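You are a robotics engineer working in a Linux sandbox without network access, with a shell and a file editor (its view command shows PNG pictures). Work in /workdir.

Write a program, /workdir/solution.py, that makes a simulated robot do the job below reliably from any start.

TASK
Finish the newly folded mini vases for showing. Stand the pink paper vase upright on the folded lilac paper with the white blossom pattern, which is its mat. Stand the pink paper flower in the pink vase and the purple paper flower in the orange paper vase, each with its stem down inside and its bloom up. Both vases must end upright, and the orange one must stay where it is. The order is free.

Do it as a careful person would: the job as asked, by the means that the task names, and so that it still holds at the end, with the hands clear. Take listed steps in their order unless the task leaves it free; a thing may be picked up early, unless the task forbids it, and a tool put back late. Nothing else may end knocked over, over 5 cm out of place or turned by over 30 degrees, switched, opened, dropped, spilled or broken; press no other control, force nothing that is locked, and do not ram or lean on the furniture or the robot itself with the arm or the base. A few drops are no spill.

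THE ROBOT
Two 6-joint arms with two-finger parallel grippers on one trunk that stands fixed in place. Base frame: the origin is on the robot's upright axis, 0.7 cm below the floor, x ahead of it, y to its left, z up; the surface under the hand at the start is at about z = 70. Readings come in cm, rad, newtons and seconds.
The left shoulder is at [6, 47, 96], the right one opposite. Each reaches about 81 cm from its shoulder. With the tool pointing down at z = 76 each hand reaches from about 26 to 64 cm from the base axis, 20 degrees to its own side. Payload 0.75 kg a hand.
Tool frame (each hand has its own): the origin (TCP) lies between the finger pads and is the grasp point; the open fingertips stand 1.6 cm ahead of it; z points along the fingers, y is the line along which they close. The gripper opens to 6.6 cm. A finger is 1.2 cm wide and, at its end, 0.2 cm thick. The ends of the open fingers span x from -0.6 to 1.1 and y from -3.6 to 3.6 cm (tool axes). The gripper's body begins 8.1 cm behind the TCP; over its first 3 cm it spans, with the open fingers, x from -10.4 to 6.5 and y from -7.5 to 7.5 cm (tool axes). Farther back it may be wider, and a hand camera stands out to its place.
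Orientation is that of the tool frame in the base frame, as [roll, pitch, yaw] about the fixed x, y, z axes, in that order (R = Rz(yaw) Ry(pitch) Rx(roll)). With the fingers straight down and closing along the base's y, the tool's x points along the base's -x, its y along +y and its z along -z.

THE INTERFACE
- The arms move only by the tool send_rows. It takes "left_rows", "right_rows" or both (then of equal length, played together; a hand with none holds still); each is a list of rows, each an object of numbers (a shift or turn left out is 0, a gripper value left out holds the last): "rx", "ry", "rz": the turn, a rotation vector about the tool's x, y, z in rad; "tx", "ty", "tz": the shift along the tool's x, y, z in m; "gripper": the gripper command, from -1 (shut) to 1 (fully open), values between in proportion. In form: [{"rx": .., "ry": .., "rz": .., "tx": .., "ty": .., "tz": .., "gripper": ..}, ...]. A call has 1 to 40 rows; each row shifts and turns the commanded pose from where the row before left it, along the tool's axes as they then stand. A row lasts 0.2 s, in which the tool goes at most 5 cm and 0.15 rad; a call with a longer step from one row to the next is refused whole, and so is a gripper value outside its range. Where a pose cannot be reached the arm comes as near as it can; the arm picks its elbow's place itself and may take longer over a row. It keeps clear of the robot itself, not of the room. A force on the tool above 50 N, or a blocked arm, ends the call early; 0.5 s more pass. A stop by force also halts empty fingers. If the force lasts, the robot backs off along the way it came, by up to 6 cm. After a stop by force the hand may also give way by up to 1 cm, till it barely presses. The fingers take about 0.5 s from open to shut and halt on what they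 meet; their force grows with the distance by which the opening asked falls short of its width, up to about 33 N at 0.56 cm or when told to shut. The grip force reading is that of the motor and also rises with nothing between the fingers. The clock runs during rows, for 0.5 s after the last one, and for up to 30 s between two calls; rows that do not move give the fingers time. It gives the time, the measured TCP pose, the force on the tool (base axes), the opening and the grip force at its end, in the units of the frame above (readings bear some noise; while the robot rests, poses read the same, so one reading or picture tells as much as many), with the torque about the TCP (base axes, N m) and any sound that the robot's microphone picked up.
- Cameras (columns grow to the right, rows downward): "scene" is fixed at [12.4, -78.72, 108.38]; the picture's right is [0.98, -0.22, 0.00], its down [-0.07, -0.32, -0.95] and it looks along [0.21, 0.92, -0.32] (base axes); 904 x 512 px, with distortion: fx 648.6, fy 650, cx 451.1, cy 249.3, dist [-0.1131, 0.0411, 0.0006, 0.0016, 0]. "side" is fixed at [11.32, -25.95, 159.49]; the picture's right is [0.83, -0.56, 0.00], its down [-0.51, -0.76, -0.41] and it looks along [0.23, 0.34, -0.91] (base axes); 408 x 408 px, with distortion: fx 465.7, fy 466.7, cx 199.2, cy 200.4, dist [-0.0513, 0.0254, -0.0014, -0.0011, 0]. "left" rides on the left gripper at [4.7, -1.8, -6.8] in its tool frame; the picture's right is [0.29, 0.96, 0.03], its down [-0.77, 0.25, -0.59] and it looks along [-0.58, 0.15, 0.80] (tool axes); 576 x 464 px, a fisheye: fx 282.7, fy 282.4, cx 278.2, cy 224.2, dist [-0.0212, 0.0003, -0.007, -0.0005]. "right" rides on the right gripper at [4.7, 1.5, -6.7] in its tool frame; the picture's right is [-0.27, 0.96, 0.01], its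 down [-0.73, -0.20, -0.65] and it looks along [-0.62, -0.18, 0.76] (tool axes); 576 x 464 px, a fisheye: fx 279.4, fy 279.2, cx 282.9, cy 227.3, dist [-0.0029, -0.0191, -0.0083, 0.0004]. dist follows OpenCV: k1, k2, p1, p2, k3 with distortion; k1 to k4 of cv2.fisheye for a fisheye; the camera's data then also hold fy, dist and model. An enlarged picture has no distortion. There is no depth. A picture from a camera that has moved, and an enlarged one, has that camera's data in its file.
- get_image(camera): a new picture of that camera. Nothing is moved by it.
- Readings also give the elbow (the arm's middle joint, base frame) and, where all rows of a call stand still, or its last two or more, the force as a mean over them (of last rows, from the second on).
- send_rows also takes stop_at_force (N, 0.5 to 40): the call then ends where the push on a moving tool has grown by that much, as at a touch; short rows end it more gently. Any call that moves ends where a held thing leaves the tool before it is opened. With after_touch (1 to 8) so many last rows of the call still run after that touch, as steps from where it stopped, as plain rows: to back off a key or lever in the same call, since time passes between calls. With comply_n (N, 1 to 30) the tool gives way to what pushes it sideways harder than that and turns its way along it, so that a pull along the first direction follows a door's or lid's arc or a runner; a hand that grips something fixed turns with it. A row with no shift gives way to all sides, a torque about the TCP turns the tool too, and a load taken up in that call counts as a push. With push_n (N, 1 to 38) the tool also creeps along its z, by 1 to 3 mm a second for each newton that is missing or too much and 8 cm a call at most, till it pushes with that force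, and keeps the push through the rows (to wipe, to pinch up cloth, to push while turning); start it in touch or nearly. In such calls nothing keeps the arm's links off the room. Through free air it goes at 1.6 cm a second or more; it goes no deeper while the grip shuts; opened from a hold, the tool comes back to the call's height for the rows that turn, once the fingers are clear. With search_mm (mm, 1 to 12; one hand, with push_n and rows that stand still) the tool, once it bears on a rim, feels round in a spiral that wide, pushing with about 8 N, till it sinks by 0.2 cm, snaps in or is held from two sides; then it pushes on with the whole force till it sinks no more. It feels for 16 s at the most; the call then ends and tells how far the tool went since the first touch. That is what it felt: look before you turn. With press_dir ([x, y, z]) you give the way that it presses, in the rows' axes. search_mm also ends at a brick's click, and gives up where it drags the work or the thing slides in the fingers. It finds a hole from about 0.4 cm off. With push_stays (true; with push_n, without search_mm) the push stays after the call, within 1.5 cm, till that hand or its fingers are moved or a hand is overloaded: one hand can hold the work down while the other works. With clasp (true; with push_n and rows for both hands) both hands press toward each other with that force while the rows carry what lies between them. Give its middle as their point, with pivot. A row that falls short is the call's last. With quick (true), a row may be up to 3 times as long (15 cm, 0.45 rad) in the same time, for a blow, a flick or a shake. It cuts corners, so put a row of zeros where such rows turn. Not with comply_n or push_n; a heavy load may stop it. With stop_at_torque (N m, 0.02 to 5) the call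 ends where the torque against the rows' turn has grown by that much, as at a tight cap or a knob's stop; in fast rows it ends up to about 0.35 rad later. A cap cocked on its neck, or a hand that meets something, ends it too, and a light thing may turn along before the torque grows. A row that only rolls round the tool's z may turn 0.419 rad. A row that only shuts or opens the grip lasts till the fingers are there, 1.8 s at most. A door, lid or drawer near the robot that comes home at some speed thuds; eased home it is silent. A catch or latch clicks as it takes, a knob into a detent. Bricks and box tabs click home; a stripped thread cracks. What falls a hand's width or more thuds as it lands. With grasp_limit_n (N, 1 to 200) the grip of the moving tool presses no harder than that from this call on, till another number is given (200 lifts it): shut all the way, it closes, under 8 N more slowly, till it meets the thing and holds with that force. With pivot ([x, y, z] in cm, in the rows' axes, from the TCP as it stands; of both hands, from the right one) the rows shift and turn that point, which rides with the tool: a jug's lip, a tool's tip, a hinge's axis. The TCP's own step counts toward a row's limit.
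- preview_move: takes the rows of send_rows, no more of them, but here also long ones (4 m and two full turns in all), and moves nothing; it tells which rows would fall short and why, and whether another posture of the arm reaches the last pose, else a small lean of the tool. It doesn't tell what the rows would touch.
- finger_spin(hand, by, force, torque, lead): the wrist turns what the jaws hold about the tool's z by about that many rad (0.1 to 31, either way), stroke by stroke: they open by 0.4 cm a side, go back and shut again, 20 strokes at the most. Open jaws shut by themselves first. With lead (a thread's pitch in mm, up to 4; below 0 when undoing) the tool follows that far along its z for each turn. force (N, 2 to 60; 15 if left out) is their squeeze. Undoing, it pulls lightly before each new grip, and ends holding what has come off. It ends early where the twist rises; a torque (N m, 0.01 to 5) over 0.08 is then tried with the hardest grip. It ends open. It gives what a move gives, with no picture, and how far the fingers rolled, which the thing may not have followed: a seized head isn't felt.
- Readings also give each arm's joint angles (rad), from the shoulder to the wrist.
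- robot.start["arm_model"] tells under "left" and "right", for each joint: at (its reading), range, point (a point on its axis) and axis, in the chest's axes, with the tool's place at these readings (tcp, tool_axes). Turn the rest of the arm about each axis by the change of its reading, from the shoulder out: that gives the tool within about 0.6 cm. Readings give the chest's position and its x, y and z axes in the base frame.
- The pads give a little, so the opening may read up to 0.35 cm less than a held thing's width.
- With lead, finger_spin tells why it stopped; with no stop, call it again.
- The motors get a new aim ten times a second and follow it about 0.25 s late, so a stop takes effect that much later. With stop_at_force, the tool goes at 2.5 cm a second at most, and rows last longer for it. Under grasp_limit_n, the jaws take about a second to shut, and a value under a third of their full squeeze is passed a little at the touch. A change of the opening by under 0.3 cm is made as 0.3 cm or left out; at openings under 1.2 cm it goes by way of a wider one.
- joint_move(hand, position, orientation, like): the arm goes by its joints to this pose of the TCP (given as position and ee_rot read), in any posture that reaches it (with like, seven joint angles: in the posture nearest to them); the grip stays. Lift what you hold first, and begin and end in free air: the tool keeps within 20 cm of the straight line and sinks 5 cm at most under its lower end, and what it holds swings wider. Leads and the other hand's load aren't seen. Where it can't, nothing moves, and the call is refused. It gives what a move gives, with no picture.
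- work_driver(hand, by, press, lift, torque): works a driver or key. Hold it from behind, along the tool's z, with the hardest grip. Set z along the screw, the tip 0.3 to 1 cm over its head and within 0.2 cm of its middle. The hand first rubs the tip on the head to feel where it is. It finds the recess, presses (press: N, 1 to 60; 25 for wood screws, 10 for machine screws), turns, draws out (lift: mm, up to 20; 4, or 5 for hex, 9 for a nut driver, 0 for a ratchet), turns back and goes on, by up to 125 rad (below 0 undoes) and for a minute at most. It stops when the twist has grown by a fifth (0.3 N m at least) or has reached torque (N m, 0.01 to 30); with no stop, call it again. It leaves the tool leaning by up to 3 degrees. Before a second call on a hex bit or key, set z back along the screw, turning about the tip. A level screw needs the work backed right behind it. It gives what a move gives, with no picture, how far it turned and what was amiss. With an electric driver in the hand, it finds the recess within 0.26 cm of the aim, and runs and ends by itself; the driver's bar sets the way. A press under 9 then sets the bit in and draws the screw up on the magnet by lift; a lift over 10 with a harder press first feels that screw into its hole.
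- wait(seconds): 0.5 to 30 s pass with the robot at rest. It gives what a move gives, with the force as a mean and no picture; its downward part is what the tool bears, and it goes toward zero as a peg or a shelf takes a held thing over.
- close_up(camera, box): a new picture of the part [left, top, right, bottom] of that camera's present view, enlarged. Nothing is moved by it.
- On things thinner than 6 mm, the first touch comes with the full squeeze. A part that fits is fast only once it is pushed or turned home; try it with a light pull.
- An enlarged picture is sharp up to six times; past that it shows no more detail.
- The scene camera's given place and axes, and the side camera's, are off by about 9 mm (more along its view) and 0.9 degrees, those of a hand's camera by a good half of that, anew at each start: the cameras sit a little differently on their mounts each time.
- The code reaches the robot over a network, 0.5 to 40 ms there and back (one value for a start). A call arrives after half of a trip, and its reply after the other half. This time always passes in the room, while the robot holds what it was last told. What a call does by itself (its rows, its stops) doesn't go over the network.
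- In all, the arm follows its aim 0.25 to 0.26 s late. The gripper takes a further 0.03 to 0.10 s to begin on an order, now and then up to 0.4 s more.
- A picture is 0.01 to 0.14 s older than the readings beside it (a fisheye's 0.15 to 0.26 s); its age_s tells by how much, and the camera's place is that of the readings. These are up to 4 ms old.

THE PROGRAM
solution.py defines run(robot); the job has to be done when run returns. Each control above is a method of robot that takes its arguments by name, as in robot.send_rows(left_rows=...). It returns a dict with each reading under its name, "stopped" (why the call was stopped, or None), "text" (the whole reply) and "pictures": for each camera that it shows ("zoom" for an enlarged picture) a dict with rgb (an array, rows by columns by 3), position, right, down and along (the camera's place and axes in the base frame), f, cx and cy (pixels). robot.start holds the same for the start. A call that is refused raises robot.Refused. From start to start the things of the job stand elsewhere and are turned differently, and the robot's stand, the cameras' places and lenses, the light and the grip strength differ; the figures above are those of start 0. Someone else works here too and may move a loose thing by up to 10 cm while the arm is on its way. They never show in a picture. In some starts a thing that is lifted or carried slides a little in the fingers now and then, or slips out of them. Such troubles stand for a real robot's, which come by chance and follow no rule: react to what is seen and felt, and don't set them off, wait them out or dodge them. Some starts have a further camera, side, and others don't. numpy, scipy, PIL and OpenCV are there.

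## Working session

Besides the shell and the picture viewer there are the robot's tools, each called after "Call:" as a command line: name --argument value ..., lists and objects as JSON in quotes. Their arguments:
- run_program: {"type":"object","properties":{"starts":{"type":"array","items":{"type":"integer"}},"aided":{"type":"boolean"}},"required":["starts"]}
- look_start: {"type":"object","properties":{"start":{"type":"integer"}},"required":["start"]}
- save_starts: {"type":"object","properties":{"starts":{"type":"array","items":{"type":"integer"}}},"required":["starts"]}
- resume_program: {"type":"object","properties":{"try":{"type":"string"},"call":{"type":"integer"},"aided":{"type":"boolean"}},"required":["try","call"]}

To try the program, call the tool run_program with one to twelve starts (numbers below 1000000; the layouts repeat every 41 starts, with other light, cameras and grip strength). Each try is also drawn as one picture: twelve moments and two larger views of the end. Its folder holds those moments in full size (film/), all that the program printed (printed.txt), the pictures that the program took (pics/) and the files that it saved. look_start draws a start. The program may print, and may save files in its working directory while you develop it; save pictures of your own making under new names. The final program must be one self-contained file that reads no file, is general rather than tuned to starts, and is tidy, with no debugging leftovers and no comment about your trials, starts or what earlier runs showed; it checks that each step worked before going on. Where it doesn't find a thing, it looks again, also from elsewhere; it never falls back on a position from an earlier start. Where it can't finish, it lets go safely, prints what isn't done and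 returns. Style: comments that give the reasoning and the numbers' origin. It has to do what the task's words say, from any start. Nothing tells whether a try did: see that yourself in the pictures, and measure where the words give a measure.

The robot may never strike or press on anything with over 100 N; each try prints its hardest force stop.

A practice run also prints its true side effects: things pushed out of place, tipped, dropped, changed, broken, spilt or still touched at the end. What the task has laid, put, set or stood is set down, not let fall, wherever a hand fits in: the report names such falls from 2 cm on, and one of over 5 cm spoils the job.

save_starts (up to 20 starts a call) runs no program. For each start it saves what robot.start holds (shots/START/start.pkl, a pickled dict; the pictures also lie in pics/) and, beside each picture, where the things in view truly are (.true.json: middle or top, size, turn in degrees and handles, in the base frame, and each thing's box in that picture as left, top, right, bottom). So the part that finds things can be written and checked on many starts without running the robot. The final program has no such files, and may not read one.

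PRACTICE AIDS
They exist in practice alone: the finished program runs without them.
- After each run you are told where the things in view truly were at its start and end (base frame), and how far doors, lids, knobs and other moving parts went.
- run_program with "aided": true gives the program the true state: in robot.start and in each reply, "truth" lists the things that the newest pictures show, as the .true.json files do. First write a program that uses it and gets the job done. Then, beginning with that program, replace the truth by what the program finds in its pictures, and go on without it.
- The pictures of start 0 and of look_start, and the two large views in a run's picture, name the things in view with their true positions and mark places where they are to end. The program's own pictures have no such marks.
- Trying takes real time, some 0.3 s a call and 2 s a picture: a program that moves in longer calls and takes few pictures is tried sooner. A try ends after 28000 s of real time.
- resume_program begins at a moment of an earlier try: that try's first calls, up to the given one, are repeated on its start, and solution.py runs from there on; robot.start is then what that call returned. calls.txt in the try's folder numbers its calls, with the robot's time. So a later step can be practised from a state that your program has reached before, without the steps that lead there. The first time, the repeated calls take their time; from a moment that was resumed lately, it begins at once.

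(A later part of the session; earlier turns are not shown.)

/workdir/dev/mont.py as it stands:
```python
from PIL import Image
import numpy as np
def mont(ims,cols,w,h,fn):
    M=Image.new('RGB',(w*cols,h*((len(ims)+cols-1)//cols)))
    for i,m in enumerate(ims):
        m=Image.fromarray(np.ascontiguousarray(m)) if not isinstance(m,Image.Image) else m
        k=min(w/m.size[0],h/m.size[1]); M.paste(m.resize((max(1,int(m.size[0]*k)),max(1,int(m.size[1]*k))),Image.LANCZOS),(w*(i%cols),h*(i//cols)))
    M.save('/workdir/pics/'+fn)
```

```bash
cd /workdir && cat src/4_arm.py src/5_scene.py
```

```text
# ---------------------------------------------------------------------------------------------
# The arms
# ---------------------------------------------------------------------------------------------

JOINTS = [0, 1, 3, 4, 5, 6]     # the third of the seven readings is a joint that cannot move
BRISK, GENTLE, SLOW = 3.0, 1.0, 0.35        # cm a row at the most; a row lasts 0.2 s


class Arm:
    """Waist, shoulder, elbow, and a roll-pitch-roll wrist whose axes meet in one point."""

    def __init__(self, robot, name, estimate):
        self.robot, self.name, self.estimate = robot, name, estimate
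        model = robot.start["arm_model"][name]
        shoulder, elbow, wrist = np.array(model["point"])[[1, 3, 5]]
        self.shoulder = shoulder + robot.start["chest position"]
        self.upper, self.fore, self.hand = length(np.diff([shoulder, elbow, wrist, model["tcp"]], axis=0))
        # The upper arm is cranked: at a reading of zero the elbow stands this far forward.
        self.crank = np.arccos((elbow - shoulder)[2] / self.upper) * np.sign(
            np.cross(Z, elbow - shoulder) @ model["axis"][1]) - model["at"][1]
        self.mirror = np.sign(model["axis"][0][2])      # waist and rolls count the other way on one arm
        self.limits = np.array(model["range"])[JOINTS].T
        # The true hand is off by an error in each joint's zero, most at the wrist, and by a shift.
        self.index = estimate.unknowns([0.025, 0.012, 0.012, 0.06, 0.05, 0.05, 0.6, 0.6, 0.4])
        self.read(robot.start)
        self.aim = self.joints
        self.other = None
        # Friction stops a joint short of its aim, by this much when it moves down (first row) or
        # up its scale. The shoulder bears the arm's weight. These are refined as the arm moves.
        self.lag = np.array([[-2, -26, -3, -3, -3, -4], [2, 8, 8, 3, 3, 4]]) / 1000

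    def read(self, reply):
        self.joints = np.array(reply[self.name + "_joint angles"])[JOINTS]
        self.gap = reply[self.name + "_finger_gap"]

    def links(self, joints):
        """Elbow and tool pose of the faultless arm."""
        waist, lift, bend, roll, pitch, spin = np.moveaxis(joints, -1, 0)
        root = shift(self.shoulder) @ turn(Z, self.mirror * waist)
        elbow = root @ turn(Y, lift + self.crank) @ shift(self.upper * Z)
        wrist = elbow @ turn(Y, bend - self.crank) @ shift(self.fore * Z)
        return elbow, (wrist @ turn(Z, self.mirror * roll) @ turn(Y, pitch)
                       @ turn(Z, self.mirror * spin) @ shift(self.hand * Z))

    def tool(self, joints=None, values=None):
        """Where the tool truly is at these joint readings."""
        errors = (self.estimate.values if values is None else values)[..., self.index]
        joints = self.joints if joints is None else joints
        return shift(errors[..., 6:]) @ self.links(joints + errors[..., :6])[1]

    def wrist_joints(self, wrist):
        """Readings of waist, shoulder and elbow that bring the wrist there, or nearest to it."""
        errors = self.estimate.values[self.index]
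        x, y, z = np.moveaxis(wrist - errors[6:] - self.shoulder, -1, 0)
        cosine = (x * x + y * y + z * z - self.upper ** 2 - self.fore ** 2) / (2 * self.upper * self.fore)
        bend = np.arccos(np.clip(cosine, -1, 1))
        lift = (np.arctan2(np.hypot(x, y), z)
                - np.arctan2(self.fore * np.sin(bend), self.upper + self.fore * np.cos(bend)))
        return np.stack([self.mirror * np.arctan2(y, x), lift - self.crank, bend + self.crank], -1) - errors[:3]

    def solve(self, pose):
        """Joint readings for a true tool pose. The wrist always bends the same way, so that no
        path has to pass through the straight wrist, where both rolls would have to flip."""
        errors = self.estimate.values[self.index]
        first = self.wrist_joints(origin(pose) - self.hand * pose[..., :3, 2])
        waist, lift, bend = np.moveaxis(first + errors[:3], -1, 0)
        rest = turn(Y, -lift - bend) @ turn(Z, -self.mirror * waist) @ pose
        last = np.stack([self.mirror * np.arctan2(rest[..., 1, 2], rest[..., 0, 2]),
                         np.arccos(np.clip(rest[..., 2, 2], -1, 1)),
                         self.mirror * np.arctan2(rest[..., 2, 1], -rest[..., 2, 0])], -1)
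        return np.concatenate([first, last - errors[3:6]], -1)

    def leeway(self, joints):
        """The least angle left to a joint's end, the stretched elbow or the straight wrist."""
        low, high = self.limits.copy()
        low[2], low[4] = self.crank + 0.15, 0.15
        return np.minimum(joints - low, high - joints).min(-1)

    def balls(self, joints, gap):
        """Centres and radii of balls that fill the fingers, the gripper and the arm."""
        side = gap / 2
        pairs = [(0.3, side + 0.2, 1.0, 0.6), (0.3, side + 0.6, -0.5, 1.1),         # fingertips
                 (-0.6, side + 1.1, -2.5, 1.1), (1.1, side + 1.1, -2.5, 1.1),
                 (-1.2, side + 1.6, -5.2, 1.5), (1.7, side + 1.6, -5.2, 1.5),
                 (0.3, 6.0, -9.0, 2.2), (-1.5, 2.3, -9.3, 2.2), (1.3, 2.3, -9.3, 2.2),     # rail
                 (5.5, 1.4, -8.1, 1.8),                                             # hand camera
                 (-9.7, 1.0, -11.5, 1.9), (-7.2, 1.0, -12.4, 1.9)]                  # bracket
        own = np.array([(x, sign * y, z, radius) for x, y, z, radius in pairs for sign in (-1, 1)]
                       + [(-4, 0, -12.5, 2.3), (-0.7, 0, -12.5, 2.8), (0, 0, -16, 3.4),
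                          (0, 0, -self.hand, 3.8)])
        hand = carried(self.tool(joints), own[:, :3])
        elbow = origin(self.links(joints)[0])[..., None, :]
        shares = np.linspace(0, 1, 6)[1:-1, None]
        arm = [elbow + (hand[..., -1:, :] - elbow) * shares, elbow,
               elbow + (self.shoulder - elbow) * shares]
        return np.concatenate([hand] + arm, -2), np.append(own[:, 3], [4.5] * 9)

    def send(self, rows, **options):
        for first in range(0, len(rows), 40):
            reply = self.robot.send_rows(**{self.name + "_rows": rows[first:first + 40]}, **options)
            self.read(reply)
            self.other.read(reply)
            if reply["stopped"]:
                # A stop resets the aims that rows count from to where the hands are.
                self.aim, self.other.aim = self.joints, self.other.joints
                raise Setback(f"the {self.name} arm stopped: {reply['stopped']}")

    def follow(self, path, pace):
        """Go along a path of joint readings, easing in and out, and aiming ahead of the friction."""
        path = np.vstack([self.joints, path])
        poses = self.links(path)[1]
        steps = difference(poses[1:], poses[:-1])
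        # Turning the hand or a joint counts as if it swung a lever of 28 or 22 cm.
        way = np.append(0, np.cumsum(1e-6 + np.max([length(steps[:, :3]), 28 * length(steps[:, 3:]),
                                                    22 * np.abs(np.diff(path, axis=0)).max(1)], 0)))
        count = int(way[-1] / pace) + 4
        speed = np.minimum(np.minimum(np.arange(count) + 1, count - np.arange(count)), 4)
        marks = np.cumsum(speed) / speed.sum() * way[-1]
        stations = np.column_stack([np.interp(marks, way, column) for column in path.T])
        lead, sense, rows = self.aim - self.joints, np.zeros(6, int), []
        for previous, station in zip([self.joints, *stations], stations):
            moving = station != previous
            sense[moving] = np.sign(station - previous)[moving]
            lead[moving] = self.lag[(sense + 1) // 2, range(6)][moving]
            rows += self.rows_to(station + lead)
        self.send(rows)
        short = path[-1] - self.joints
        if np.abs(short).max() > 0.06:      # far more than friction leaves
            self.aim = self.joints
            raise Setback(f"the {self.name} arm did not get where it was sent")
        for joint in np.flatnonzero(sense):
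            # The light wrist joints stick and slip at random, so little is learnt from them.
            gain = 0.7 if joint < 3 else 0.3
            self.lag[(sense[joint] + 1) // 2, joint] += gain * np.clip(short[joint], -0.01, 0.01)

    def rows_to(self, aim):
        """The row that takes the aim there; two or more where one would be too long."""
        step = inverse(self.links(self.aim)[1]) @ self.links(aim)[1]
        change = difference(step, np.eye(4))
        if length(change[:3]) > 4.8 or length(change[3:]) > 0.145:
            return self.rows_to((self.aim + aim) / 2) + self.rows_to(aim)
        self.aim = aim
        return [dict(zip(("tx", "ty", "tz", "rx", "ry", "rz"),
                         map(float, (*change[:3] / 100, *change[3:]))))]

    def line(self, goal):
        """Joint readings along the straight way to a pose; None if it leaves the arm's range."""
        start = self.tool()
        shares = np.linspace(0, 1, 13)[1:, None]
        path = self.solve(nudged(start, difference(goal, start) * shares))
        jump = np.abs(np.diff([self.joints, *path], axis=0)).max()
        return path if self.leeway(path).min() > 0 and jump < 0.4 else None

    def glide(self, goal, pace=GENTLE):
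        path = self.line(goal)
        if path is None:
            raise Setback(f"the {self.name} arm cannot go on from here")
        self.follow(path, pace)

    def settle(self, goal, point=FINGERTIP, within=0.12):
        """Glide to a pose, and correct till this point of the tool frame is close to its goal."""
        self.glide(goal, SLOW)
        joints = self.solve(goal)
        for _ in range(5):
            if length(carried(goal, point) - carried(self.tool(), point))[0] < within:
                return
            # The readings step by 1.5 mrad; a joint that near is better left at rest.
            self.follow(np.where(np.abs(joints - self.joints) > 0.0015, joints, self.joints), SLOW)

    def open_to(self, gap, rows=1):
        gaps = np.linspace(self.gap, gap, rows + 1)[1:]
        self.send([{"gripper": float(np.clip(2 * g / FULL_GAP - 1, -1, 1))} for g in gaps])

    def shut(self, force):
        self.send([{"gripper": -1.0}] * 3, grasp_limit_n=force)


# ---------------------------------------------------------------------------------------------
# Finding the things
# ---------------------------------------------------------------------------------------------

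STEM_DOWN = turn(Y, -np.pi / 2)


class Thing:
    """Something to be moved, with the place where it was last seen."""

    def __init__(self, colour):
        self.colour = colour
        self.name = f"the {colour} {type(self).__name__.lower()}"
        self.place = None
        self.found = False      # whether the latest look or search showed it
        self.planted = False    # whether it was last seen, or let go, standing in a vase

    @property
    def holder(self):
        return self.place and self.place.holder

    def pose(self):
        return self.place.pose()

    def upright(self):
        return self.pose()[2, 2] > 0.96


class Vase(Thing):
    shape = VASE
    area = 18       # cm2 of its colour in a picture
    symmetries = turn(Z, circle(4))
    # The ways it can rest: as it should, and knocked over onto a face or an edge.
    attitudes = (turn(Z, circle(16)[:4]),
                 np.concatenate([turn(Z, circle(16)) @ turn(Y, 1.65) @ turn(Z, roll)
                                 for roll in (0, np.pi / 4)]))
    balls = np.array([(0, 0, 1.6, 2.5), (0, 0, 3.6, 2.4)])      # centres and radii that fill it


class Flower(Thing):
    shape = FLOWER
    area = 6
    symmetries = turn(Z, [0.0])
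    attitudes = (turn(Z, circle(30)), turn(Z, circle(30)) @ turn(X, np.pi))     # face up, face down
    balls = np.array([(-4.4, 0, 0.5, 0.7), (-3.2, -0.1, 0.5, 0.7), (-1.9, 0, 0.5, 0.9),
                      (-0.4, 0.2, 0.5, 1.1), (1.0, 0, 0.5, 0.7), (3.1, 0, 0.5, 2.0)])


Mat = namedtuple("Mat", "pose length")      # x runs along it; a square folded in half
MAT_HEIGHT = 0.2        # the upper sheet bulges a little


class Scene:
    """What the cameras show of the table."""

    def __init__(self, robot, estimate, arms):
        self.estimate, self.arms = estimate, arms
        riders = {arm.name: arm for arm in arms}
        self.cameras = [Camera(robot, name, estimate, riders.get(name))
                        for name in robot.start["pictures"]]
        self.things = [Vase("orange"), Vase("pink"), Flower("purple"), Flower("pink")]
        self.mat = None
        self.mat_found = False
        self.clutter = np.zeros((0, 3))
        self.footholds = []     # x and y of places where something has rested

    def survey(self):
        pictures = self.overview()
        for thing in self.things:
            self.locate(thing, pictures)
        self.mat_found = self.find_mat(pictures)
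        self.map_clutter(pictures)
        resting = [thing.pose() for thing in self.things if thing.found]
        for pose in resting + [self.mat.pose] * self.mat_found if self.mat else resting:
            if all(length(pose[:2, 3] - known) > 5 for known in self.footholds):
                self.footholds.append(pose[:2, 3])

    def middle(self):
        """The middle of the work: of the things seen, or else where the fixed cameras look."""
        spots = [origin(thing.pose()) for thing in self.things if thing.place]
        return np.mean(spots or [self.on_table(camera, Z) for camera in self.cameras
                                 if not camera.arm], 0)

    def on_table(self, camera, ray, height=0.0):
        """Where a ray of a camera comes down to this height over the table."""
        pose = camera.pose()
        ray = pose[:3, :3] @ ray
        return origin(pose) + ray * (self.estimate.table + height - pose[2, 3]) / min(ray[2], -0.01)

    def points(self, thing, own=None):
        own = thing.shape.points if own is None else np.asarray(own)
        return carried(thing.pose(), own * self.estimate.scale)

    def inside_mat(self, points):
        """How far points lie inside the mat's edge; negative outside."""
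        own = np.abs(carried(inverse(self.mat.pose), points)[..., :2])
        return (self.mat.length / np.array([2, 4]) - own).min(-1)

    def overview(self):
        return {camera: camera.picture() for camera in self.cameras}

    # Vases and flowers

    def fit(self, camera, thing, guesses, slack, picture):
        shape = FLOWER_TOP if thing.planted else thing.shape
        fitter = OutlineFitter(picture, shape, thing.colour, self.estimate.scale)
        return fitter.best(inverse(camera.pose()) @ guesses, slack)

    def locate(self, thing, pictures=None):
        return bool(thing.place and self.look(thing)) or self.search(thing, pictures or self.overview())

    def look(self, thing):
        """Measure a thing anew near its last place, with every camera. False if it isn't there."""
        pose = thing.pose()
        guesses = pose[None]
        if thing.holder:        # it may have swung about the line between the fingertips
            grip = thing.holder.tool() @ shift(FINGERTIP)
            guesses = grip @ turn(Y, np.linspace(-0.6, 0.6, 9)) @ inverse(grip) @ pose
        elif thing.planted:     # it settles against the rim, leaning and turned any way
            bloom = pose @ shift(thing.shape.coloured_middle * self.estimate.scale)
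            leans = turn([(0, 0, 0), Y, -Y, Z, -Z], 0.25)[:, None] @ turn(X, circle(12))
            guesses = bloom @ leans.reshape(-1, 4, 4) @ inverse(bloom) @ pose
        fits = {}
        for camera in self.cameras:
            picture = camera.close_up(self.points(thing), 3.0)
            fit = picture and self.fit(camera, thing, guesses, 2.5, picture)
            if fit and fit.seen > 0.3 and fit.match > 0.6:
                fits[camera] = fit
        return self.note(thing, fits)

    def search(self, thing, pictures):
        """Look for a thing wherever a picture shows a patch of its colour. False if in vain."""
        thing.planted = False
        if thing.holder:
            thing.place = None
        fits = {}
        for camera, whole in pictures.items():
            for spot in self.patches(thing, camera, whole)[:3]:
                fit = self.examine(thing, camera, spot)
                # More must show than in a look, as other things have the same colours.
                if fit and fit.seen > 0.55 and fit.match > 0.65:
                    fits[camera] = fit
                    break
        return self.note(thing, fits)

    def patches(self, thing, camera, picture):
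        """Spots within reach that show the thing's colour, the likeliest size first."""
        mask = cv2.morphologyEx(picture.mask(thing.colour), cv2.MORPH_CLOSE, np.ones((3, 3)))
        _, _, stats, centres = cv2.connectedComponentsWithStats((mask > 0.5).astype(np.uint8))
        ranked = []
        for pixels, centre in zip(stats[1:, cv2.CC_STAT_AREA], centres[1:]):
            spot = self.on_table(camera, picture.ray(centre), thing.shape.coloured_middle[2])
            area = pixels * (length(spot - origin(camera.pose())) / picture.focal[0]) ** 2
            oddness = abs(np.log(area / thing.area / self.estimate.scale ** 2))
            if oddness < 1.7 and min(length(spot - arm.shoulder) for arm in self.arms) < 110:
                ranked.append((oddness + length(spot - self.middle()) / 50, spot))
        return [spot for _, spot in sorted(ranked, key=lambda pair: pair[0])]

    def examine(self, thing, camera, spot):
        """The best fit of a thing, in any attitude, to a close-up of one spot."""
        picture = camera.close_up(spot[None], 1.1 * np.ptp(thing.shape.points, axis=0).max())
        if not picture:
            return None
        # Until things have been seen, the table's height and so their distance is vague.
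        known = any(other.place for other in self.things)
        factors = np.array([0.93, 1.07] if known else [0.75, 0.87, 1, 1.15, 1.33])
        eye = origin(camera.pose())
        spots = shift(eye + (spot - eye) * factors[:, None])[:, None]
        back = shift(-thing.shape.coloured_middle * self.estimate.scale)
        fits = [self.fit(camera, thing, (spots @ attitudes @ back).reshape(-1, 4, 4), 2.5, picture)
                for attitudes in thing.attitudes]
        return max((fit for fit in fits if fit), key=lambda fit: fit.seen, default=None)

    def note(self, thing, fits):
        """Give a thing a new place from the fits of one moment."""
        thing.found = False
        if fits:
            clearest = max(fits, key=lambda camera: fits[camera].seen)
            pose = clearest.pose() @ fits[clearest].pose
            place = self.new_place(thing, pose)
            sightings = []
            for camera, fit in fits.items():
                twins = fit.pose @ thing.symmetries
                apart = length(difference(camera.pose() @ twins, pose)[:, 3:])
                if apart.min() < 0.5:
                    fit = fit._replace(pose=twins[apart.argmin()])
                    sightings.append(Sighting(camera, place, fit, self.estimate.scale))
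            if self.estimate.add(sightings):
                thing.place, thing.found = place, True
        return thing.found

    def new_place(self, thing, pose):
        if thing.holder or pose[2, 2] < 0.96:
            return Place(self.estimate, pose, [3, 3, 3, 0.5, 0.5, 0.5], thing.holder)
        # What rests the right way up stands level on the table, or nearly level on the mat.
        on_mat = self.mat and self.inside_mat(carried(pose, thing.shape.points)).max() > 0
        height, play = (MAT_HEIGHT, 0.15) if on_mat else (0.0, 0.04)
        level = (shift((*pose[:2, 3], self.estimate.table + height))
                 @ turn(Z, np.arctan2(pose[1, 0], pose[0, 0])))
        return Place(self.estimate, level, [30, 30, play, play / 4, play / 4, 1])

    def sight_fingers(self, arm):
        """Tie a hand's camera to its fingers, which show against the bright table."""
        camera = next(camera for camera in self.cameras if camera.arm is arm)
        shape = finger_shape(arm.gap)
        picture = camera.close_up(carried(arm.tool(), shape.points), 1.0)
        guess = inverse(camera.pose()) @ arm.tool()
        fit = picture and OutlineFitter(picture, shape, None, 1.0).best(
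            shift(np.outer([-1, 0, 1], Z)) @ guess, 0.8)
        if fit and fit.seen > 0.5:
            place = Place(self.estimate, arm.tool(), [0.01] * 3 + [0.002] * 3, arm)
            self.estimate.add([Sighting(camera, place, fit)])

    # The mat and whatever else is on the table

    def grid(self, middle, half, step, height):
        offsets = np.arange(-half, half + step / 2, step)
        x, y = np.meshgrid(middle[0] + offsets, middle[1] + offsets)
        return np.dstack([x, y, np.full_like(x, self.estimate.table + height)])

    def lilac_map(self, pictures, grid):
        """How lilac the table is at each grid point (0 to 1), and whether any camera sees it."""
        total, weight = np.zeros((2, *grid.shape[:2]), np.float32)
        for camera, picture in pictures.items():
            pixels, inside = camera.pixels(grid)
            red, green, blue = cv2.split(picture.rgb)
            tinge = sampled((red + blue - 2 * green) / (red + blue + 0.01), pixels)
            pale = ((picture.value > 0.4) & (picture.saturation < 0.27)
                    & (picture.mask("pink") < 0.2)).astype(np.float32)
            plain = inside & (sampled(cv2.erode(pale, np.ones((5, 5))), pixels) > 0.5)
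            if plain.any():
                # The print fades from a tinge of 0.15 to 0.05 over the table's own.
                total += plain * ramp(tinge - np.percentile(tinge[plain], 40), 0, 0.07)
                weight += plain
        return total / np.maximum(weight, 1), weight > 0

    def find_mat(self, pictures):
        """Find the most lilac patch, then the 2:1 rectangle that best outlines it."""
        grid = self.grid(self.middle(), 50, 0.5, MAT_HEIGHT)
        lilac, _ = self.lilac_map(pictures, grid)
        standing_out = cv2.blur(lilac, (11, 11)) - cv2.blur(lilac, (51, 51))
        grid = self.grid(grid.reshape(-1, 3)[standing_out.argmax()], 18, 0.25, MAT_HEIGHT)
        lilac, seen = self.lilac_map(pictures, grid)
        votes = (seen * (lilac - 0.35)).astype(np.float32)
        offsets = self.grid((0, 0), 12, 0.25, 0)
        best = 0
        for side, angle in itertools.product(np.arange(12, 20.5, 0.7), circle(120)[:60]):
            own = np.abs(offsets @ turn(Z, angle)[:3, :2])
            area = ramp((side / np.array([2, 4]) - own).min(-1), -0.125, 0.125)
            scores = cv2.filter2D(votes, -1, area.astype(np.float32), borderType=cv2.BORDER_CONSTANT)
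            # Over a third of it must be seen lilac.
            if scores.max() > max(best, 0.22 * area.sum()):
                best = scores.max()
                self.mat = Mat(shift(grid.reshape(-1, 3)[scores.argmax()]) @ turn(Z, angle), side)
        return bool(best)

    def map_clutter(self, pictures):
        """Points over the table that every camera shows in one colour: something stands there."""
        grid = np.concatenate([self.grid(self.middle(), 45, 1.0, height) for height in range(2, 15)])
        witnesses, free, hues = 0, False, 0
        for camera, picture in pictures.items():
            pixels, inside = camera.pixels(grid)
            coloured = (picture.saturation > 0.38) & (picture.value > 0.08)
            hue = np.dstack([np.cos(np.radians(picture.hue)), np.sin(np.radians(picture.hue))])
            # Blurring keeps thin things from being lost between cameras that are a little off.
            hue = sampled(cv2.blur(hue * coloured[..., None], (5, 5)), pixels)
            shows = inside & (length(hue) > 0.05)
            free = free | inside & ~shows & (sampled(picture.value, pixels) > 0.4)
            witnesses = witnesses + shows
            hues = hues + unit(hue + 1e-9) * shows[..., None]
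        points = grid[~free & (witnesses > 1) & (length(hues) > 0.93 * witnesses)]
        for thing in self.things:
            if thing.place and len(points):
                points = points[cKDTree(self.points(thing)).query(points)[0] > 2.5]
        # Pale things, such as the swabs in a vase, may stand out of whatever is tall.
        tall = points[points[:, 2] > self.estimate.table + 3.5]
        self.clutter = np.concatenate([points, tall + 3.5 * Z])
```

```bash
cd /workdir && cat src/6_plan.py src/7_job.py
```

```text
# ---------------------------------------------------------------------------------------------
# Choosing grips, goals and routes
# ---------------------------------------------------------------------------------------------

STANDOFF = 7.0      # a hand stops this far from a thing to look: past its top, with 3 cm to spare
BEAM = np.array([(-25, -62, 77), (17, 62, 83.5)])       # corners of the beam that bears the arms

Move = namedtuple("Move", "cost arm grip target")       # grip: the tool in the thing's frame


def backed_off(tool, distance=STANDOFF):
    """The tool drawn back half way between its own axis and straight up."""
    return shift(distance * unit(Z - tool[..., :3, 2])) @ tool


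def shortfall(value, enough):
    """The cost of having less than enough: 0 if there is enough, 1 if there is nothing."""
    return np.maximum(1 - value / enough, 0) ** 2


class Planner:
    """Costs of hand poses for one arm, given where everything else now stands."""

    def __init__(self, scene, arm, ignored=()):
        self.scene, self.arm = scene, arm
        scale = scene.estimate.scale
        centres, radii = arm.other.balls(arm.other.joints, arm.other.gap)
        # The other arm may not be calibrated yet, and a fixed camera has a stand.
        self.balls = [*zip(centres[::2], radii[::2] + 3)]
        self.balls += [(origin(camera.pose()), 10) for camera in scene.cameras if not camera.arm]
        for thing in scene.things:
            if thing.place and not thing.holder and thing not in ignored:
                self.balls += zip(scene.points(thing, thing.balls[:, :3]), thing.balls[:, 3] * scale)
        self.clutter = cKDTree(scene.clutter)

    def crowding(self, centres, radii):
        """The cost of balls being near known things, the beam or clutter."""
        gaps = length(centres - centres.clip(*BEAM))
        for centre, radius in self.balls:
            gaps = np.minimum(gaps, length(centres - centre) - radius)
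        gap = (gaps - radii).min(-1)
        # The clutter is mapped on the large side, so it is shunned but not forbidden.
        loose_gap = (self.clutter.query(centres, distance_upper_bound=8)[0] - radii).min(-1)
        return 6 * shortfall(gap, 2.5) + 100 * (gap < 0) + 3 * shortfall(loose_gap, 2.5)

    def strain(self, joints, gap):
        """The cost of postures; 100 or more where the arm can't or mustn't take them."""
        leeway = self.arm.leeway(joints)
        cost = 2 * shortfall(leeway.clip(0), 0.4) + 1000.0 * (leeway < 0)
        able = leeway >= 0
        if able.any():
            centres, radii = self.arm.balls(joints[able], gap)
            # The fingertips' four balls are left out: they are meant to come down to the table.
            height = (centres[..., 2] - radii)[:, 4:].min(-1) - self.scene.estimate.table
            cost[able] += self.crowding(centres, radii) + 6 * shortfall(height, 2.5) + 100 * (height < 0.3)
        return cost

    def cost(self, tools, gap, rise=0.0):
        """The cost of working at these tool poses, coming from the standoff or from above."""
        stops = [tools, backed_off(tools)] + ([shift(rise * Z) @ tools] if rise else [])
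        joints = self.arm.solve(np.array(stops))
        flips = np.abs(joints - joints[0]).max((0, -1)) > 1.0
        # A margin for the corrections that the next look will bring.
        tight = self.arm.leeway(joints).min(0) < 0.08
        return self.strain(joints, gap).max(0) + 100 * flips + 8 * tight

    def route(self, goal, load=None):
        """The cheapest of several ways to a pose: straight or joint by joint, low or high."""
        arm, scale = self.arm, self.scene.estimate.scale
        start, end = arm.tool(), arm.solve(goal)
        times = np.linspace(0, 1, 41)[1:, None]
        arch = np.sin(np.pi / 2 * np.minimum(ramp(times, 0, 0.25), ramp(times, 1, 0.75)))
        shares = (1 - np.cos(np.pi * ramp(times, 0.05, 0.95))) / 2
        straight = nudged(start, difference(goal, start) * shares)
        paths, costs = [], []
        for lift in (0, 3, 6, 10, 15, 22):
            swung = arm.joints + (end - arm.joints) * shares
            swung[:, 1:2] -= arch * lift / 50       # the shoulder lifts the hand at some 50 cm
            paths += [arm.solve(shift(arch * lift * Z) @ straight), swung]
        for path in paths:
            tools = arm.tool(path)
            cost = self.strain(path, arm.gap)
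            if load:
                centres = carried(tools @ inverse(start) @ load.pose(), load.balls[:, :3] * scale)
                radii = load.balls[:, 3] * scale
                height = (centres[..., 2] - radii).min(-1) - self.scene.estimate.table
                # Clear of the table, but no higher than need be, in case it slips.
                cost += self.crowding(centres, radii + 0.5) + 6 * shortfall(height, 1.5) + height / 20
            steps = np.abs(np.diff([arm.joints, *path], axis=0)).max(1)
            way = length(np.diff(origin(tools), axis=0)).sum()
            costs.append(cost.max() + cost.mean() + way / 100 + steps.sum() / 5 + 1000 * (steps.max() > 0.4))
        if min(costs) >= 100:
            raise Setback(f"no clear way for the {arm.name} arm")
        return paths[np.argmin(costs)]


def opening(thing, scale):
    """How far the fingers open to take a thing: for a flower, past its leaf and lowest petals."""
    return FULL_GAP if isinstance(thing, Vase) else 3.2 * scale


def grips(thing, scale):
    """Tool poses in the thing's frame that take it as it now lies, and what each one costs."""
    down = turn(Y, np.pi) @ shift(-FINGERTIP)
    sides = turn(Z, circle(2))
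    if isinstance(thing, Vase):
        # Half way up, across two faces or else two edges; from above, or leaning to reach farther.
        rounds, leans = np.meshgrid(np.arange(8), np.radians(np.arange(-70, 71, 10)))
        poses = shift(2.7 * scale * Z) @ turn(Z, rounds * np.pi / 4) @ turn(Y, leans) @ down
        costs = 1.5 * (rounds % 2) + 0.8 * leans ** 2
    else:
        # The bare stem between leaf and bloom is just longer than a fingertip is wide. The tip's
        # lower corner stays 0.25 cm over the table, whichever face of the flower is up.
        leans, _ = np.meshgrid(np.radians([-40, -25, 0, 17, 22, 28, 35]), range(2))
        face = np.eye(4) if thing.pose()[2, 2] > 0 else shift(STEM_DEPTH * scale * Z) @ turn(X, np.pi)
        along = 0.66 * scale - 0.55 * np.sin(leans)
        height = 0.25 + TIP_WIDTH / 2 * np.abs(np.sin(leans))
        tips = np.dstack([along, np.full_like(along, -0.22 * scale), height])
        poses = face @ shift(tips) @ turn(Y, leans) @ sides[:, None] @ down
        # With its camera on the stem's side, the hand later sees the stem go into the vase.
        costs = 4 * np.maximum(np.abs(leans) - 0.4, 0) ** 2 + np.array([[0], [0.6]])
    poses, costs = poses.reshape(-1, 4, 4), costs.ravel()
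    level = np.abs((thing.pose() @ poses)[:, 2, 1]) < 0.4       # the fingers close sideways
    return poses[level], costs[level]


# A target offers poses for a thing, with their costs. The thing comes down to one of them in
# stages, at the heights that "rises" gives, and "look" measures the target anew at each stage.

class OnMat:
    vase = None

    def __init__(self, scene):
        self.scene, self.rises = scene, (3.5, 1.2)

    def poses(self, grip):
        # The vase is let go 1.5 mm high rather than pressed into the paper.
        return shift(0.15 * Z) @ self.scene.mat.pose @ turn(Z, circle(24)), 0.0

    def look(self):
        return self.scene.find_mat(self.scene.overview())


class InVase:
    def __init__(self, scene, vase):
        self.scene, self.vase = scene, vase
        self.depth = (VASE_HEIGHT - 0.45) * scene.estimate.scale    # 2.5 mm short of its floor
        self.rises = self.depth + np.array([4.0, 1.2, -2.0])

    def poses(self, grip):
        scale = self.scene.estimate.scale
        # The flower goes in till its end nears the floor, or the fingertips the rim.
        corners = carried(grip, FINGERTIP + np.outer([-0.5, 0.5], TIP_WIDTH * X))
        at_rim = min(corners[:, 0].min() - 0.35, STEM_END * scale + self.depth)
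        # Stem and leaf are centred in the mouth, and have most room along its diagonal.
        centred = shift((-at_rim, -0.12 * scale, -0.5 * scale))
        mouth = self.vase.pose() @ shift(VASE_HEIGHT * scale * Z)
        return mouth @ turn(Z, circle(24)) @ STEM_DOWN @ centred, 0.4 * np.cos(2 * circle(24)) ** 2

    def look(self):
        return self.scene.locate(self.vase) and self.vase.upright()


class OnTable:
    vase = None

    def __init__(self, spots, costs):
        self.spots, self.costs, self.rises = spots, costs, (3.0,)

    def poses(self, grip):
        return self.spots, self.costs

    def look(self):
        return True


def free_spots(scene, thing, resting):
    """Poses to set a thing down in for a while, as it rested before, and their costs. They lie
    between places where things have stood, so they are surely on the table."""
    between = [a + (b - a) * share for a, b in itertools.combinations(scene.footholds, 2)
               for share in np.linspace(0, 1, 7)]
    spots = np.unique(np.round(np.array(between) / 4) * 4, axis=0)
    poses = (shift(np.column_stack([spots, np.full(len(spots), 0.1)]))[:, None]
             @ turn(Z, circle(12)) @ shift(-origin(resting) * (X + Y)) @ resting).reshape(-1, 4, 4)
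    scale = scene.estimate.scale
    centres, radii = carried(poses, thing.balls[:, :3] * scale), thing.balls[:, 3] * scale + 1
    costs = Planner(scene, thing.holder or scene.arms[0], [thing]).crowding(centres, radii)
    if scene.mat:
        costs += 5 * (scene.inside_mat(centres) + radii > 0).any(-1)
    return poses[costs < 100], costs[costs < 100]


def goal_costs(planner, target, grip, gap):
    poses, costs = target.poses(grip)
    return poses, costs + planner.cost(poses @ grip, gap, target.rises[0])


def best_move(scene, thing, target, detour_cost):
    """The cheapest move to the target or, if two moves cost much less, the first of these."""
    gap = opening(thing, scene.estimate.scale)
    holds, hold_costs = grips(thing, scene.estimate.scale)
    planners = [Planner(scene, arm, [thing, target.vase]) for arm in scene.arms]
    taking = np.array([Planner(scene, arm, [thing]).cost(thing.pose() @ holds, gap)
                       for arm in scene.arms]) + hold_costs
    putting = np.array([[goal_costs(planner, target, grip, gap)[1].min() for grip in holds]
                        for planner in planners])
    arm, hold = np.unravel_index((taking + putting).argmin(), taking.shape)
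    move = Move((taking + putting).min(), scene.arms[arm], holds[hold], target)
    if move.cost > taking.min() + detour_cost:
        spots, spot_costs = free_spots(scene, thing, thing.pose())
        there = np.array([[Planner(scene, arm, [thing]).cost(spots @ grip, gap) for grip in holds]
                          for arm in scene.arms])
        onward = spot_costs + (there + (hold_costs + putting)[..., None]).min((0, 1))
        total = taking[..., None] + there + onward + detour_cost
        if total.min() < move.cost:
            arm, hold, _ = np.unravel_index(total.argmin(), total.shape)
            move = Move(total.min(), scene.arms[arm], holds[hold], OnTable(spots, onward))
    if move.cost >= 100:
        raise Setback(f"no hand can take {thing.name} to its place")
    return move


def lookout(scene, arm, reach):
    """A pose at this distance from the shoulder from which the hand's camera faces the work,
    clear of it and of the fixed cameras' lines of sight."""
    middle = scene.middle()
    aside = np.linspace(-1.2, 1.2, 13)
    bearings = np.arctan2(*(middle - arm.shoulder)[1::-1]) + aside
    spots = arm.shoulder + reach * turn(Z, bearings)[:, :3, 0] + 8 * Z
    tools = shift(spots) @ turn(Z, np.arctan2(*(middle - spots).T[1::-1])) @ turn(Y, np.pi - 0.15)
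    joints = arm.solve(tools)
    centres, radii = arm.balls(joints, FULL_GAP)
    ends = [middle] + [origin(thing.pose()) for thing in scene.things if thing.place]
    sights = np.concatenate([np.linspace(origin(camera.pose()), end, 40) for end in ends
                             for camera in scene.cameras if not camera.arm])
    view = (cKDTree(sights).query(centres)[0] - radii).min(-1)
    costs = (Planner(scene, arm).strain(joints, FULL_GAP) + 3 * shortfall(view, 10)
             + 8 * shortfall(length((spots - middle)[:, :2]), 40) + 0.5 * aside ** 2)
    return tools[costs.argmin()]


# ---------------------------------------------------------------------------------------------
# The job
# ---------------------------------------------------------------------------------------------

# Newtons. The things weigh a few grams; a vase is hollow, a stem is folded solid.
VASE_SQUEEZE, STEM_SQUEEZE = 4, 9
TRIES = 6       # moves for each of the three steps


class Job:
    def __init__(self, robot):
        self.estimate = Estimate()
        self.arms = [Arm(robot, name, self.estimate) for name in ("left", "right")]
        self.arms[0].other, self.arms[1].other = self.arms[::-1]
        self.scene = Scene(robot, self.estimate, self.arms)
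        self.orange_vase, self.pink_vase, purple_flower, pink_flower = self.scene.things
        # The vase is moved while it is still empty and steady.
        self.steps = {self.pink_vase: None, pink_flower: self.pink_vase, purple_flower: self.orange_vase}
        self.tries = dict.fromkeys(self.steps, 0)

    def work(self):
        while True:
            self.stand_back()
            self.scene.survey()
            due = [thing for thing in self.steps if not self.done(thing) and self.tries[thing] < TRIES]
            if not due:
                return
            self.tries[due[0]] += 1
            try:
                self.advance(due[0])
            except Setback as setback:
                print(f"Setback: {setback}")

    def done(self, thing):
        vase = self.steps[thing]
        if not thing.found:
            return False
        if not vase:
            return bool(self.scene.mat and thing.upright()
                        and self.scene.inside_mat(origin(thing.pose()))[0] > 1.65 * self.estimate.scale)
        if not (thing.planted and vase.upright()):
            return False
        end, bloom = carried(inverse(vase.pose()), self.scene.points(
            thing, [(STEM_END, 0, 0.5), FLOWER.coloured_middle])) / self.estimate.scale
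        return length(end[:2]) < VASE_RADIUS + 0.5 and end[2] < VASE_HEIGHT / 2 < VASE_HEIGHT < bloom[2]

    def advance(self, thing):
        scene, vase = self.scene, self.steps[thing]
        if not (thing.found and (vase.found if vase else scene.mat_found)):
            raise Setback(f"cannot see {thing.name} or where it belongs")
        target = InVase(scene, vase) if vase else OnMat(scene)
        move = best_move(scene, thing, target, 3.0 * self.tries[thing])
        resting = thing.pose()
        try:
            self.take(move.arm, thing, move.grip)
            self.put(thing, move.target)
        except Setback:
            if thing.holder:
                self.put(thing, OnTable(*free_spots(scene, thing, resting)))
            raise

    def travel(self, arm, goal, load=None, ignored=()):
        path = Planner(self.scene, arm, ignored).route(goal, load)
        arm.follow(path, BRISK * 0.7 if load else BRISK)

    def stand_back(self, reach=24):
        for arm in self.arms:
            goal = lookout(self.scene, arm, reach)
            if length(origin(goal) - origin(arm.tool())) > 6:
                self.travel(arm, goal)

    def take(self, arm, thing, grip):
        scene = self.scene
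        arm.open_to(opening(thing, self.estimate.scale))
        self.travel(arm, backed_off(thing.pose() @ grip))
        scene.sight_fingers(arm)
        for distance in (2.5, 0.0):
            before = thing.pose()
            if not scene.look(thing) or length(difference(thing.pose(), before)) > 1.5:
                raise Setback(f"{thing.name} is no longer where it was")
            arm.settle(backed_off(thing.pose() @ grip, distance))
        arm.shut(VASE_SQUEEZE if isinstance(thing, Vase) else STEM_SQUEEZE)
        thing.place = Place(self.estimate, thing.pose(), [1] * 6, arm)
        arm.glide(shift(3 * Z) @ arm.tool())
        self.check_hold(thing)

    def check_hold(self, thing):
        arm = thing.holder
        if not self.scene.look(thing):
            thing.place = None
            raise Setback(f"{thing.name} is not in the {arm.name} hand")
        return inverse(thing.pose()) @ arm.tool()

    def put(self, thing, target):
        arm, gap = thing.holder, opening(thing, self.estimate.scale)
        grip = inverse(thing.pose()) @ arm.tool()
        poses, costs = goal_costs(Planner(self.scene, arm, [target.vase]), target, grip, gap)
        goal = poses[costs.argmin()]
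        self.travel(arm, shift(target.rises[0] * Z) @ goal @ grip, thing)
        for rise in (*target.rises[1:], 0.0):
            grip = self.check_hold(thing)
            if not target.look():
                raise Setback("target lost")
            poses, _ = target.poses(grip)
            goal = poses[length(difference(poses, goal) * (1, 1, 1, 30, 30, 30)).argmin()]
            arm.settle(shift(rise * Z) @ goal @ grip)
        thing.place = Place(self.estimate, thing.pose(), [1] * 6)
        thing.planted = bool(target.vase)
        arm.open_to(gap, 4)
        arm.glide(shift(-4 * arm.tool()[:3, 2]) @ arm.tool() if target.vase else backed_off(arm.tool()))


def run(robot):
    Job(robot).work()
```

```bash
cd /workdir && cat dev/hook.py dev/exp2.py dev/ov.py dev/plan0.py; ls runs
```

```text
# ======================= DEV HOOK (not part of the solution) =======================
import time as _time, pickle as _pickle, os as _os, traceback as _tb
_L = dict(f=None, n=0, clock=0.0, truth={}, ims=[], k=0)
def _log(*a):
    _L['f'].write(f"[{_L['n']:3d} {_L['clock']:5.0f}] " + ' '.join(str(x) for x in a) + '\n'); _L['f'].flush()
def _r(v, d=2): return np.round(np.asarray(v, float), d).tolist()
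class _Robot:
    def __init__(s, r):
        s._r = r; s.Refused = r.Refused; s.start = r.start; s._t(r.start)
    def _t(s, rep):
        for t in rep.get('truth') or []:
            if 'centre' in t: _L['truth'][t['name']] = t
    def __getattr__(s, n):
        f = getattr(s._r, n)
        def g(**k):
            _L['n'] += 1
            try: rep = f(**k)
            except s.Refused as e:
                _log('REFUSED', n, e); raise
            _L['clock'] = rep.get('clock', _L['clock']); s._t(rep)
            if 'left_position' in rep: _L['last'] = rep
            if rep.get('stopped'): _log('STOPPED', rep['stopped'], '|', rep['text'][:600])
            elif n in ('send_rows', 'joint_move'):
                extra = [l for l in rep['text'].split('\n') if any(w in l.lower() for w in ('sound', 'heard', 'short', 'thud', 'click'))]
                if extra: _log('TEXT', extra)
            return rep
        return g
def _wrap(cls, name):
    def deco(fn):
        old = getattr(cls, name)
        setattr(cls, name, lambda self, *a, **k: fn(old, self, *a, **k))
    return deco
def _overlay(fitter, fit, label):
    im = np.ascontiguousarray(fitter.picture.data['rgb']).copy()
    if fit:
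        own, _, _ = fitter.outline(fit.pose)
        for p in fitter.picture.project(carried(fit.pose, own)):
            if np.abs(p).max() < 5000: cv2.circle(im, (int(p[0]), int(p[1])), 1, (0, 255, 255), -1)
    h, w = im.shape[:2]; m = min(h, w); im = cv2.resize(im[(h-m)//2:(h+m)//2, (w-m)//2:(w+m)//2], (300, 300), interpolation=cv2.INTER_AREA)
    cv2.putText(im, f"{_L['n']} {label}" + (f" {fit.seen:.2f} {fit.match:.2f}" if fit else ''), (3, 14), 0, .45, (255, 255, 0), 1)
    _os.makedirs('ov', exist_ok=True); _L['k'] += 1
    cv2.imwrite(f"ov/{_L['n']:03d}_{_L['k']:03d}.jpg", im[..., ::-1])
@_wrap(OutlineFitter, 'best')
def _(old, self, g, slack):
    fit = old(self, g, slack); _overlay(self, fit, '')
    _L.setdefault('fits', []).append(f"#{_L['n']}:" + (f"{fit.seen:.2f}/{fit.match:.2f}" if fit else '-'))
    return fit
def _fits():
    s = ' '.join(_L.get('fits', [])); _L['fits'] = []; return s
@_wrap(Scene, 'note')
def _(old, self, thing, fits, *a, **k):
    ok = old(self, thing, fits, *a, **k)
    msg = f"  note {thing.name[4:]} {'held ' if thing.holder else ''}{'planted ' if thing.planted else ''}{ok} [{_fits()}]"
    if ok:
        c = self.points(thing, [thing.shape.middle])[0]; P = thing.pose()
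        msg += ' err ' + ' '.join(f"{s.camera.name}:{s.error:.1f}" for s in self.estimate.sightings if s.place is thing.place) + f" of {len(fits)} at {_r(c,1)} tilt {np.degrees(np.arccos(P[2,2].clip(-1,1))):.0f}"
        t = _L['truth'].get(thing.name[4:].replace(' ', ' paper '))
        if t: msg += f" TRUE off {_r(c - t['centre'],1)} tilt {t.get('tilt')}"
        if thing.holder:
            g = inverse(P) @ thing.holder.tool(); msg += f" tip {_r(carried(g, FINGERTIP)[0])} z {_r(g[:3,2])} gap {thing.holder.gap}"
    _log(msg); return ok
@_wrap(Scene, 'sight_fingers')
def _(old, self, arm):
    n = len(self.estimate.sightings); r = old(self, arm)
    _log('  fingers', _fits(), [round(s.error, 1) for s in self.estimate.sightings[n:]]); return r
@_wrap(Scene, 'find_mat')
def _(old, self, pics):
    ok = old(self, pics); t = _L['truth'].get('lilac blossom paper')
    _log('  mat', ok, self.mat and (_r(origin(self.mat.pose), 1), round(self.mat.length, 1), t and ('TRUE off', _r(origin(self.mat.pose) - t['centre'], 1)))); return ok
@_wrap(Scene, 'survey')
def _(old, self, *a, **k):
    _log('SURVEY'); r = old(self, *a, **k); _log(f'  table {self.estimate.table:.2f} scale {self.estimate.scale:.3f} clutter {len(self.clutter)}'); return r
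@_wrap(Arm, 'settle')
def _(old, self, goal, *a, **k):
    n = _L['n']; r = old(self, goal, *a, **k)
    _log('  settle', _L['n'] - n, 'calls; off', _r(carried(self.tool(), FINGERTIP)[0] - carried(goal, FINGERTIP)[0]), 'F', _L['last'][self.name + '_ft_force']); return r
@_wrap(Arm, 'follow')
def _(old, self, path, *a, **k):
    q0, a0 = self.joints, self.aim
    try: return old(self, path, *a, **k)
    finally: _L.setdefault('mv', []).append((self.name, _L['n'], q0, a0, np.atleast_2d(path)[-1], self.aim, self.joints))
@_wrap(Arm, 'shut')
def _(old, self, f):
    r = old(self, f); _log('  shut gap', self.gap, 'force', _L['last'][self.name + '_grip_force']); return r
@_wrap(Job, 'travel')
def _(old, self, arm, goal, *a, **k):
    r = old(self, arm, goal, *a, **k); _log('  travel', arm.name, _r(origin(goal), 1), 'off', _r(difference(arm.tool(), goal)[:3]), 'q', _r(arm.joints)); return r
_bm = best_move
def best_move(scene, thing, *a, **k):
    t = _time.process_time(); m = _bm(scene, thing, *a, **k)
    _log('MOVE', thing.name, m.arm.name, type(m.target).__name__, f'cost {m.cost:.1f}', 'z', _r(m.grip[:3, 2]), 'x', _r(m.grip[:3, 0]), f'{_time.process_time() - t:.1f}s'); return m
@_wrap(Job, '__init__')
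def _(old, self, robot):
    old(self, robot); _L['job'] = self
_print = print
def print(*a): _print(*a); _log('PRINT', *a)
_run = run
def run(robot):
    _L['f'] = open('log.txt', 'w'); t = _time.time()
    try: _run(_Robot(robot))
    except Exception: _log('CRASH', _tb.format_exc()); _print('CRASH')
    finally:
        _log('END real', round(_time.time() - t), 'cpu', round(_time.process_time()))
        _pickle.dump(_L.get('mv'), open('mv.pkl', 'wb'))
        np.save('clutter.npy', _L['job'].scene.clutter)

_KEYS={(34.73, 7.07, 102.16): 1, (33.84, 10.44, 97.65): 6, (33.22, 12.31, 101.58): 14, (26.47, 11.96, 108.3): 16, (32.65, 13.68, 101.9): 28, (38.67, 15.8, 95.35): 9, (33.35, 12.02, 102.31): 2, (27.51, 9.37, 107.9): 3}

def _work(self):
    robot=self.arms[0].robot
    st=_KEYS[tuple(robot.start['left_position'])]
    self.stand_back(); self.scene.survey(); sc=self.scene; s=self.estimate.scale
    ov,pv,uf,pf=sc.things; L,R=self.arms
    down = turn(Y, np.pi) @ shift(-FINGERTIP)
    def tr(arm,t):
        robot.get_image(camera=arm.name); return np.array(_L['truth'][t.name[4:].replace(' ',' paper ')]['centre'])
    def touch(arm,t,side,gap):
        spot=origin(t.pose())+np.array([0,7*np.sign(arm.shoulder[1]),0])
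        yaw=np.arctan2(*(spot-arm.shoulder)[1::-1])
        P=lambda h:shift((*spot[:2],self.estimate.table+h))@turn(Z,yaw+1.0)@turn(Y,.4*side)@down
        arm.open_to(gap); self.travel(arm,P(7)); sc.sight_fingers(arm); sc.locate(t); arm.glide(P(2)); sc.locate(t)
        for cam in sc.cameras:
            if cam.arm is arm: continue
            shape=finger_shape(arm.gap); pic=cam.close_up(carried(arm.tool(),shape.points),1.5); g=inverse(cam.pose())@arm.tool()
            if pic:
                F=OutlineFitter(pic,shape,None,1.0); _overlay(F,Fit(g,0,0,0),'pred')
                _L.setdefault('fd',[]).append((pic.data,g,arm.gap,arm.name,cam.name))
        out=[]
        for h in np.arange(.9,-.35,-.15):
            lag=arm.lag.copy(); arm.glide(P(h+.19),SLOW); arm.lag=lag
            low=carried(arm.tool(),finger_shape(arm.gap).points)[:,2].min()-self.estimate.table
            out.append(f"{low:.2f}/{_L['last'][arm.name+'_ft_force'][2]:.0f}")
        _log('CYC touch',arm.name,side,gap,*out); arm.glide(P(7))
    def test(arm,t,label,yaw,lean,tip):
        _log('CYC',label,round(s,3)); gap=6.6
        sy=turn(Z,circle(4)+yaw)@shift(np.array(tip)*s)@turn(Y,lean)@down
        for _ in range(3):
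            c=Planner(sc,arm,[t]).cost(t.pose()@sy,gap); G=sy[c.argmin()]
            arm.open_to(gap); self.travel(arm,backed_off(t.pose()@G,9)); b=t.pose(); sc.locate(t)
            if length(difference(b,t.pose()))<1: break
        W=None
        for i in range(9):
            arm.glide(backed_off(t.pose()@G,4)); arm.settle(t.pose()@G,within=.25); P=arm.tool()
            if W is None:
                for fl in np.arange(6.0,2.4,-.4):
                    arm.send([{'gripper':float(2*fl/6.6-1)}],grasp_limit_n=1)
                    if arm.gap>fl+.08: break
                W=arm.gap
            else: arm.send([{'gripper':float(2*(W-.35)/6.6-1)}],grasp_limit_n=200)
            f0=_L['last'][arm.name+'_grip_force']; c0=tr(arm,t)
            arm.glide(shift(2*Z)@P); g1=arm.gap; c1=tr(arm,t); tilt=_L['truth'][t.name[4:].replace(' ',' paper ')]['tilt']
            if i==1:
                for cam in sc.cameras[:3]:
                    if cam.arm is not arm.other: p=cam.close_up(sc.points(t)+2*Z,1.0); cv2.imwrite(f"e{_L['n']}.jpg",p.data['rgb'][...,::-1])
            if (c1-c0)[2]>.8: arm.settle(shift(.15*Z)@P,within=.25)
            c2=tr(arm,t); arm.open_to(gap); c3=tr(arm,t)
            arm.glide(backed_off(P,3)); c4=tr(arm,t)
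            _log('CYC',f'g/s {g1/s:.2f} F{f0} L{(c1-c0)[2]:.1f} t{tilt} o{length(c3-c2):.1f} u{length(c4-c3):.1f}')
            if (c4-c3)[2]>1:
                arm.glide(shift(-.25*Z)@P); arm.glide(backed_off(P,3)); d=(tr(arm,t)-c3)[2]; _log('CYC after press',d.round(1))
                if d>1: arm.glide(P); return
            if not sc.locate(t) or not t.upright(): break
        arm.glide(backed_off(arm.tool()))
    for arm,t in ((R,pf),(L,uf)):
        for side,gap in ((1,6.6),(-1,3.4)):
            try: touch(arm,t,side,gap)
            except Setback as e: _log('CYC setback',e)
        self.stand_back()
    _pickle.dump(_L['fd'],open('fd.pkl','wb'))
    q=np.pi/4
    plan={1:[(R,pv,'diag',q,0,(0,0,2.7)),(L,ov,'top',0,0,(0,0,4.6))],
          16:[(R,pv,'deep',0,0,(0,0,.45)),(L,ov,'past',0,.7,(-1.3,0,1.6))],
          28:[(R,pv,'diagpast',q,.7,(-1.2,0,1.8)),(L,ov,'short',0,.7,(1.1,0,2.7))]}[st]
    for p in plan:
        try: test(*p)
        except Setback as e: _log('CYC setback',e)
        self.stand_back()
Job.work=_work
import sys,glob; sys.path.insert(0,'/workdir/dev')
from mont import *
run=sys.argv[1]; fs=sorted(glob.glob(f'/workdir/runs/{run}/ov/*.jpg'))
sel=[]
for a in sys.argv[2:]:
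    lo,hi=(a.split('-')+[a])[:2]
    sel+=[f for f in fs if int(lo)<=int(f.split('/')[-1].split('_')[0])<=int(hi)]
mont([Image.open(f) for f in sel],min(5,len(sel)),300,300,'a.png')
import sys; sys.path.insert(0,'/workdir/dev')
from sol import *
from summ import truth
import pickle, time
class R:
    Refused=Exception
def setup(s):
    r=R(); r.start=pickle.load(open(f'/workdir/shots/{s}/start.pkl','rb')); T=truth(s)
    J=Job(r); E=J.estimate; sc=J.scene
    f=T.get('pink paper flower') or T['purple paper flower']
    E.values[0]=f['foot_top_z'][0]; E.values[1]=f['size'][0]/10
    for t in sc.things:
        tt=T.get(t.name[4:].replace(' ',' paper '))
        if tt:
            t.place=Place(E,shift((*tt['centre'][:2],E.table))@turn(Z,np.radians(tt['yaw'])),[1]*6); t.found=True; sc.footholds.append(np.array(tt['centre'][:2]))
    pics={c:c.lens for c in sc.cameras}
    return J,T,pics
if __name__=='__main__':
  for s in map(int,sys.argv[1:]):
    J,T,pics=setup(s); sc=J.scene
    t0=time.time(); ok=sc.find_mat(pics); t1=time.time(); sc.map_clutter(pics); t2=time.time()
    m=T['lilac blossom paper']
    out=f"{s} mat {ok and np.round(origin(sc.mat.pose)-m['centre'],1)[:2]} cl {len(sc.clutter)} |"
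    c=np.array(m['corners']); d=max(c[1]-c[0],c[2]-c[1],key=length); sc.mat=Mat(shift(m['centre'])@turn(Z,np.arctan2(d[1],d[0])),length(d)); sc.footholds.append(np.array(m['centre'][:2]))
    try:
        for a in J.arms: a.joints=Planner(sc,a).route(lookout(sc,a,24))[-1]
    except Setback as e: out+=str(e)
    for t,v in J.steps.items():
        if not t.found or (v and not v.found): continue
        try:
            t0=time.time(); mv=best_move(sc,t,InVase(sc,v) if v else OnMat(sc),3)
            out+=f" {mv.arm.name[0]} {type(mv.target).__name__} {mv.cost:.1f} a{np.degrees(np.arccos(-mv.grip[2,2])):.0f}{'B' if mv.grip[0,0]<0 else 'A'} {time.time()-t0:.0f}s |"
        except Setback as e: out+=' '+str(e)
        t.place=Place(J.estimate,sc.mat.pose if not v else v.pose()@shift(5*Z)@STEM_DOWN,[1]*6)
    print(out,flush=True)
004_start0
005_start0
005_start2
005_start9
006_start0
007_start1
008_start1
009_start1
010_start1
010_start14
010_start16
010_start28
010_start6
011_start1
012_start1
013_start1
013_start16
013_start28
013_start6
014_start1
014_start16
014_start28
015_start1
015_start16
015_start28
```

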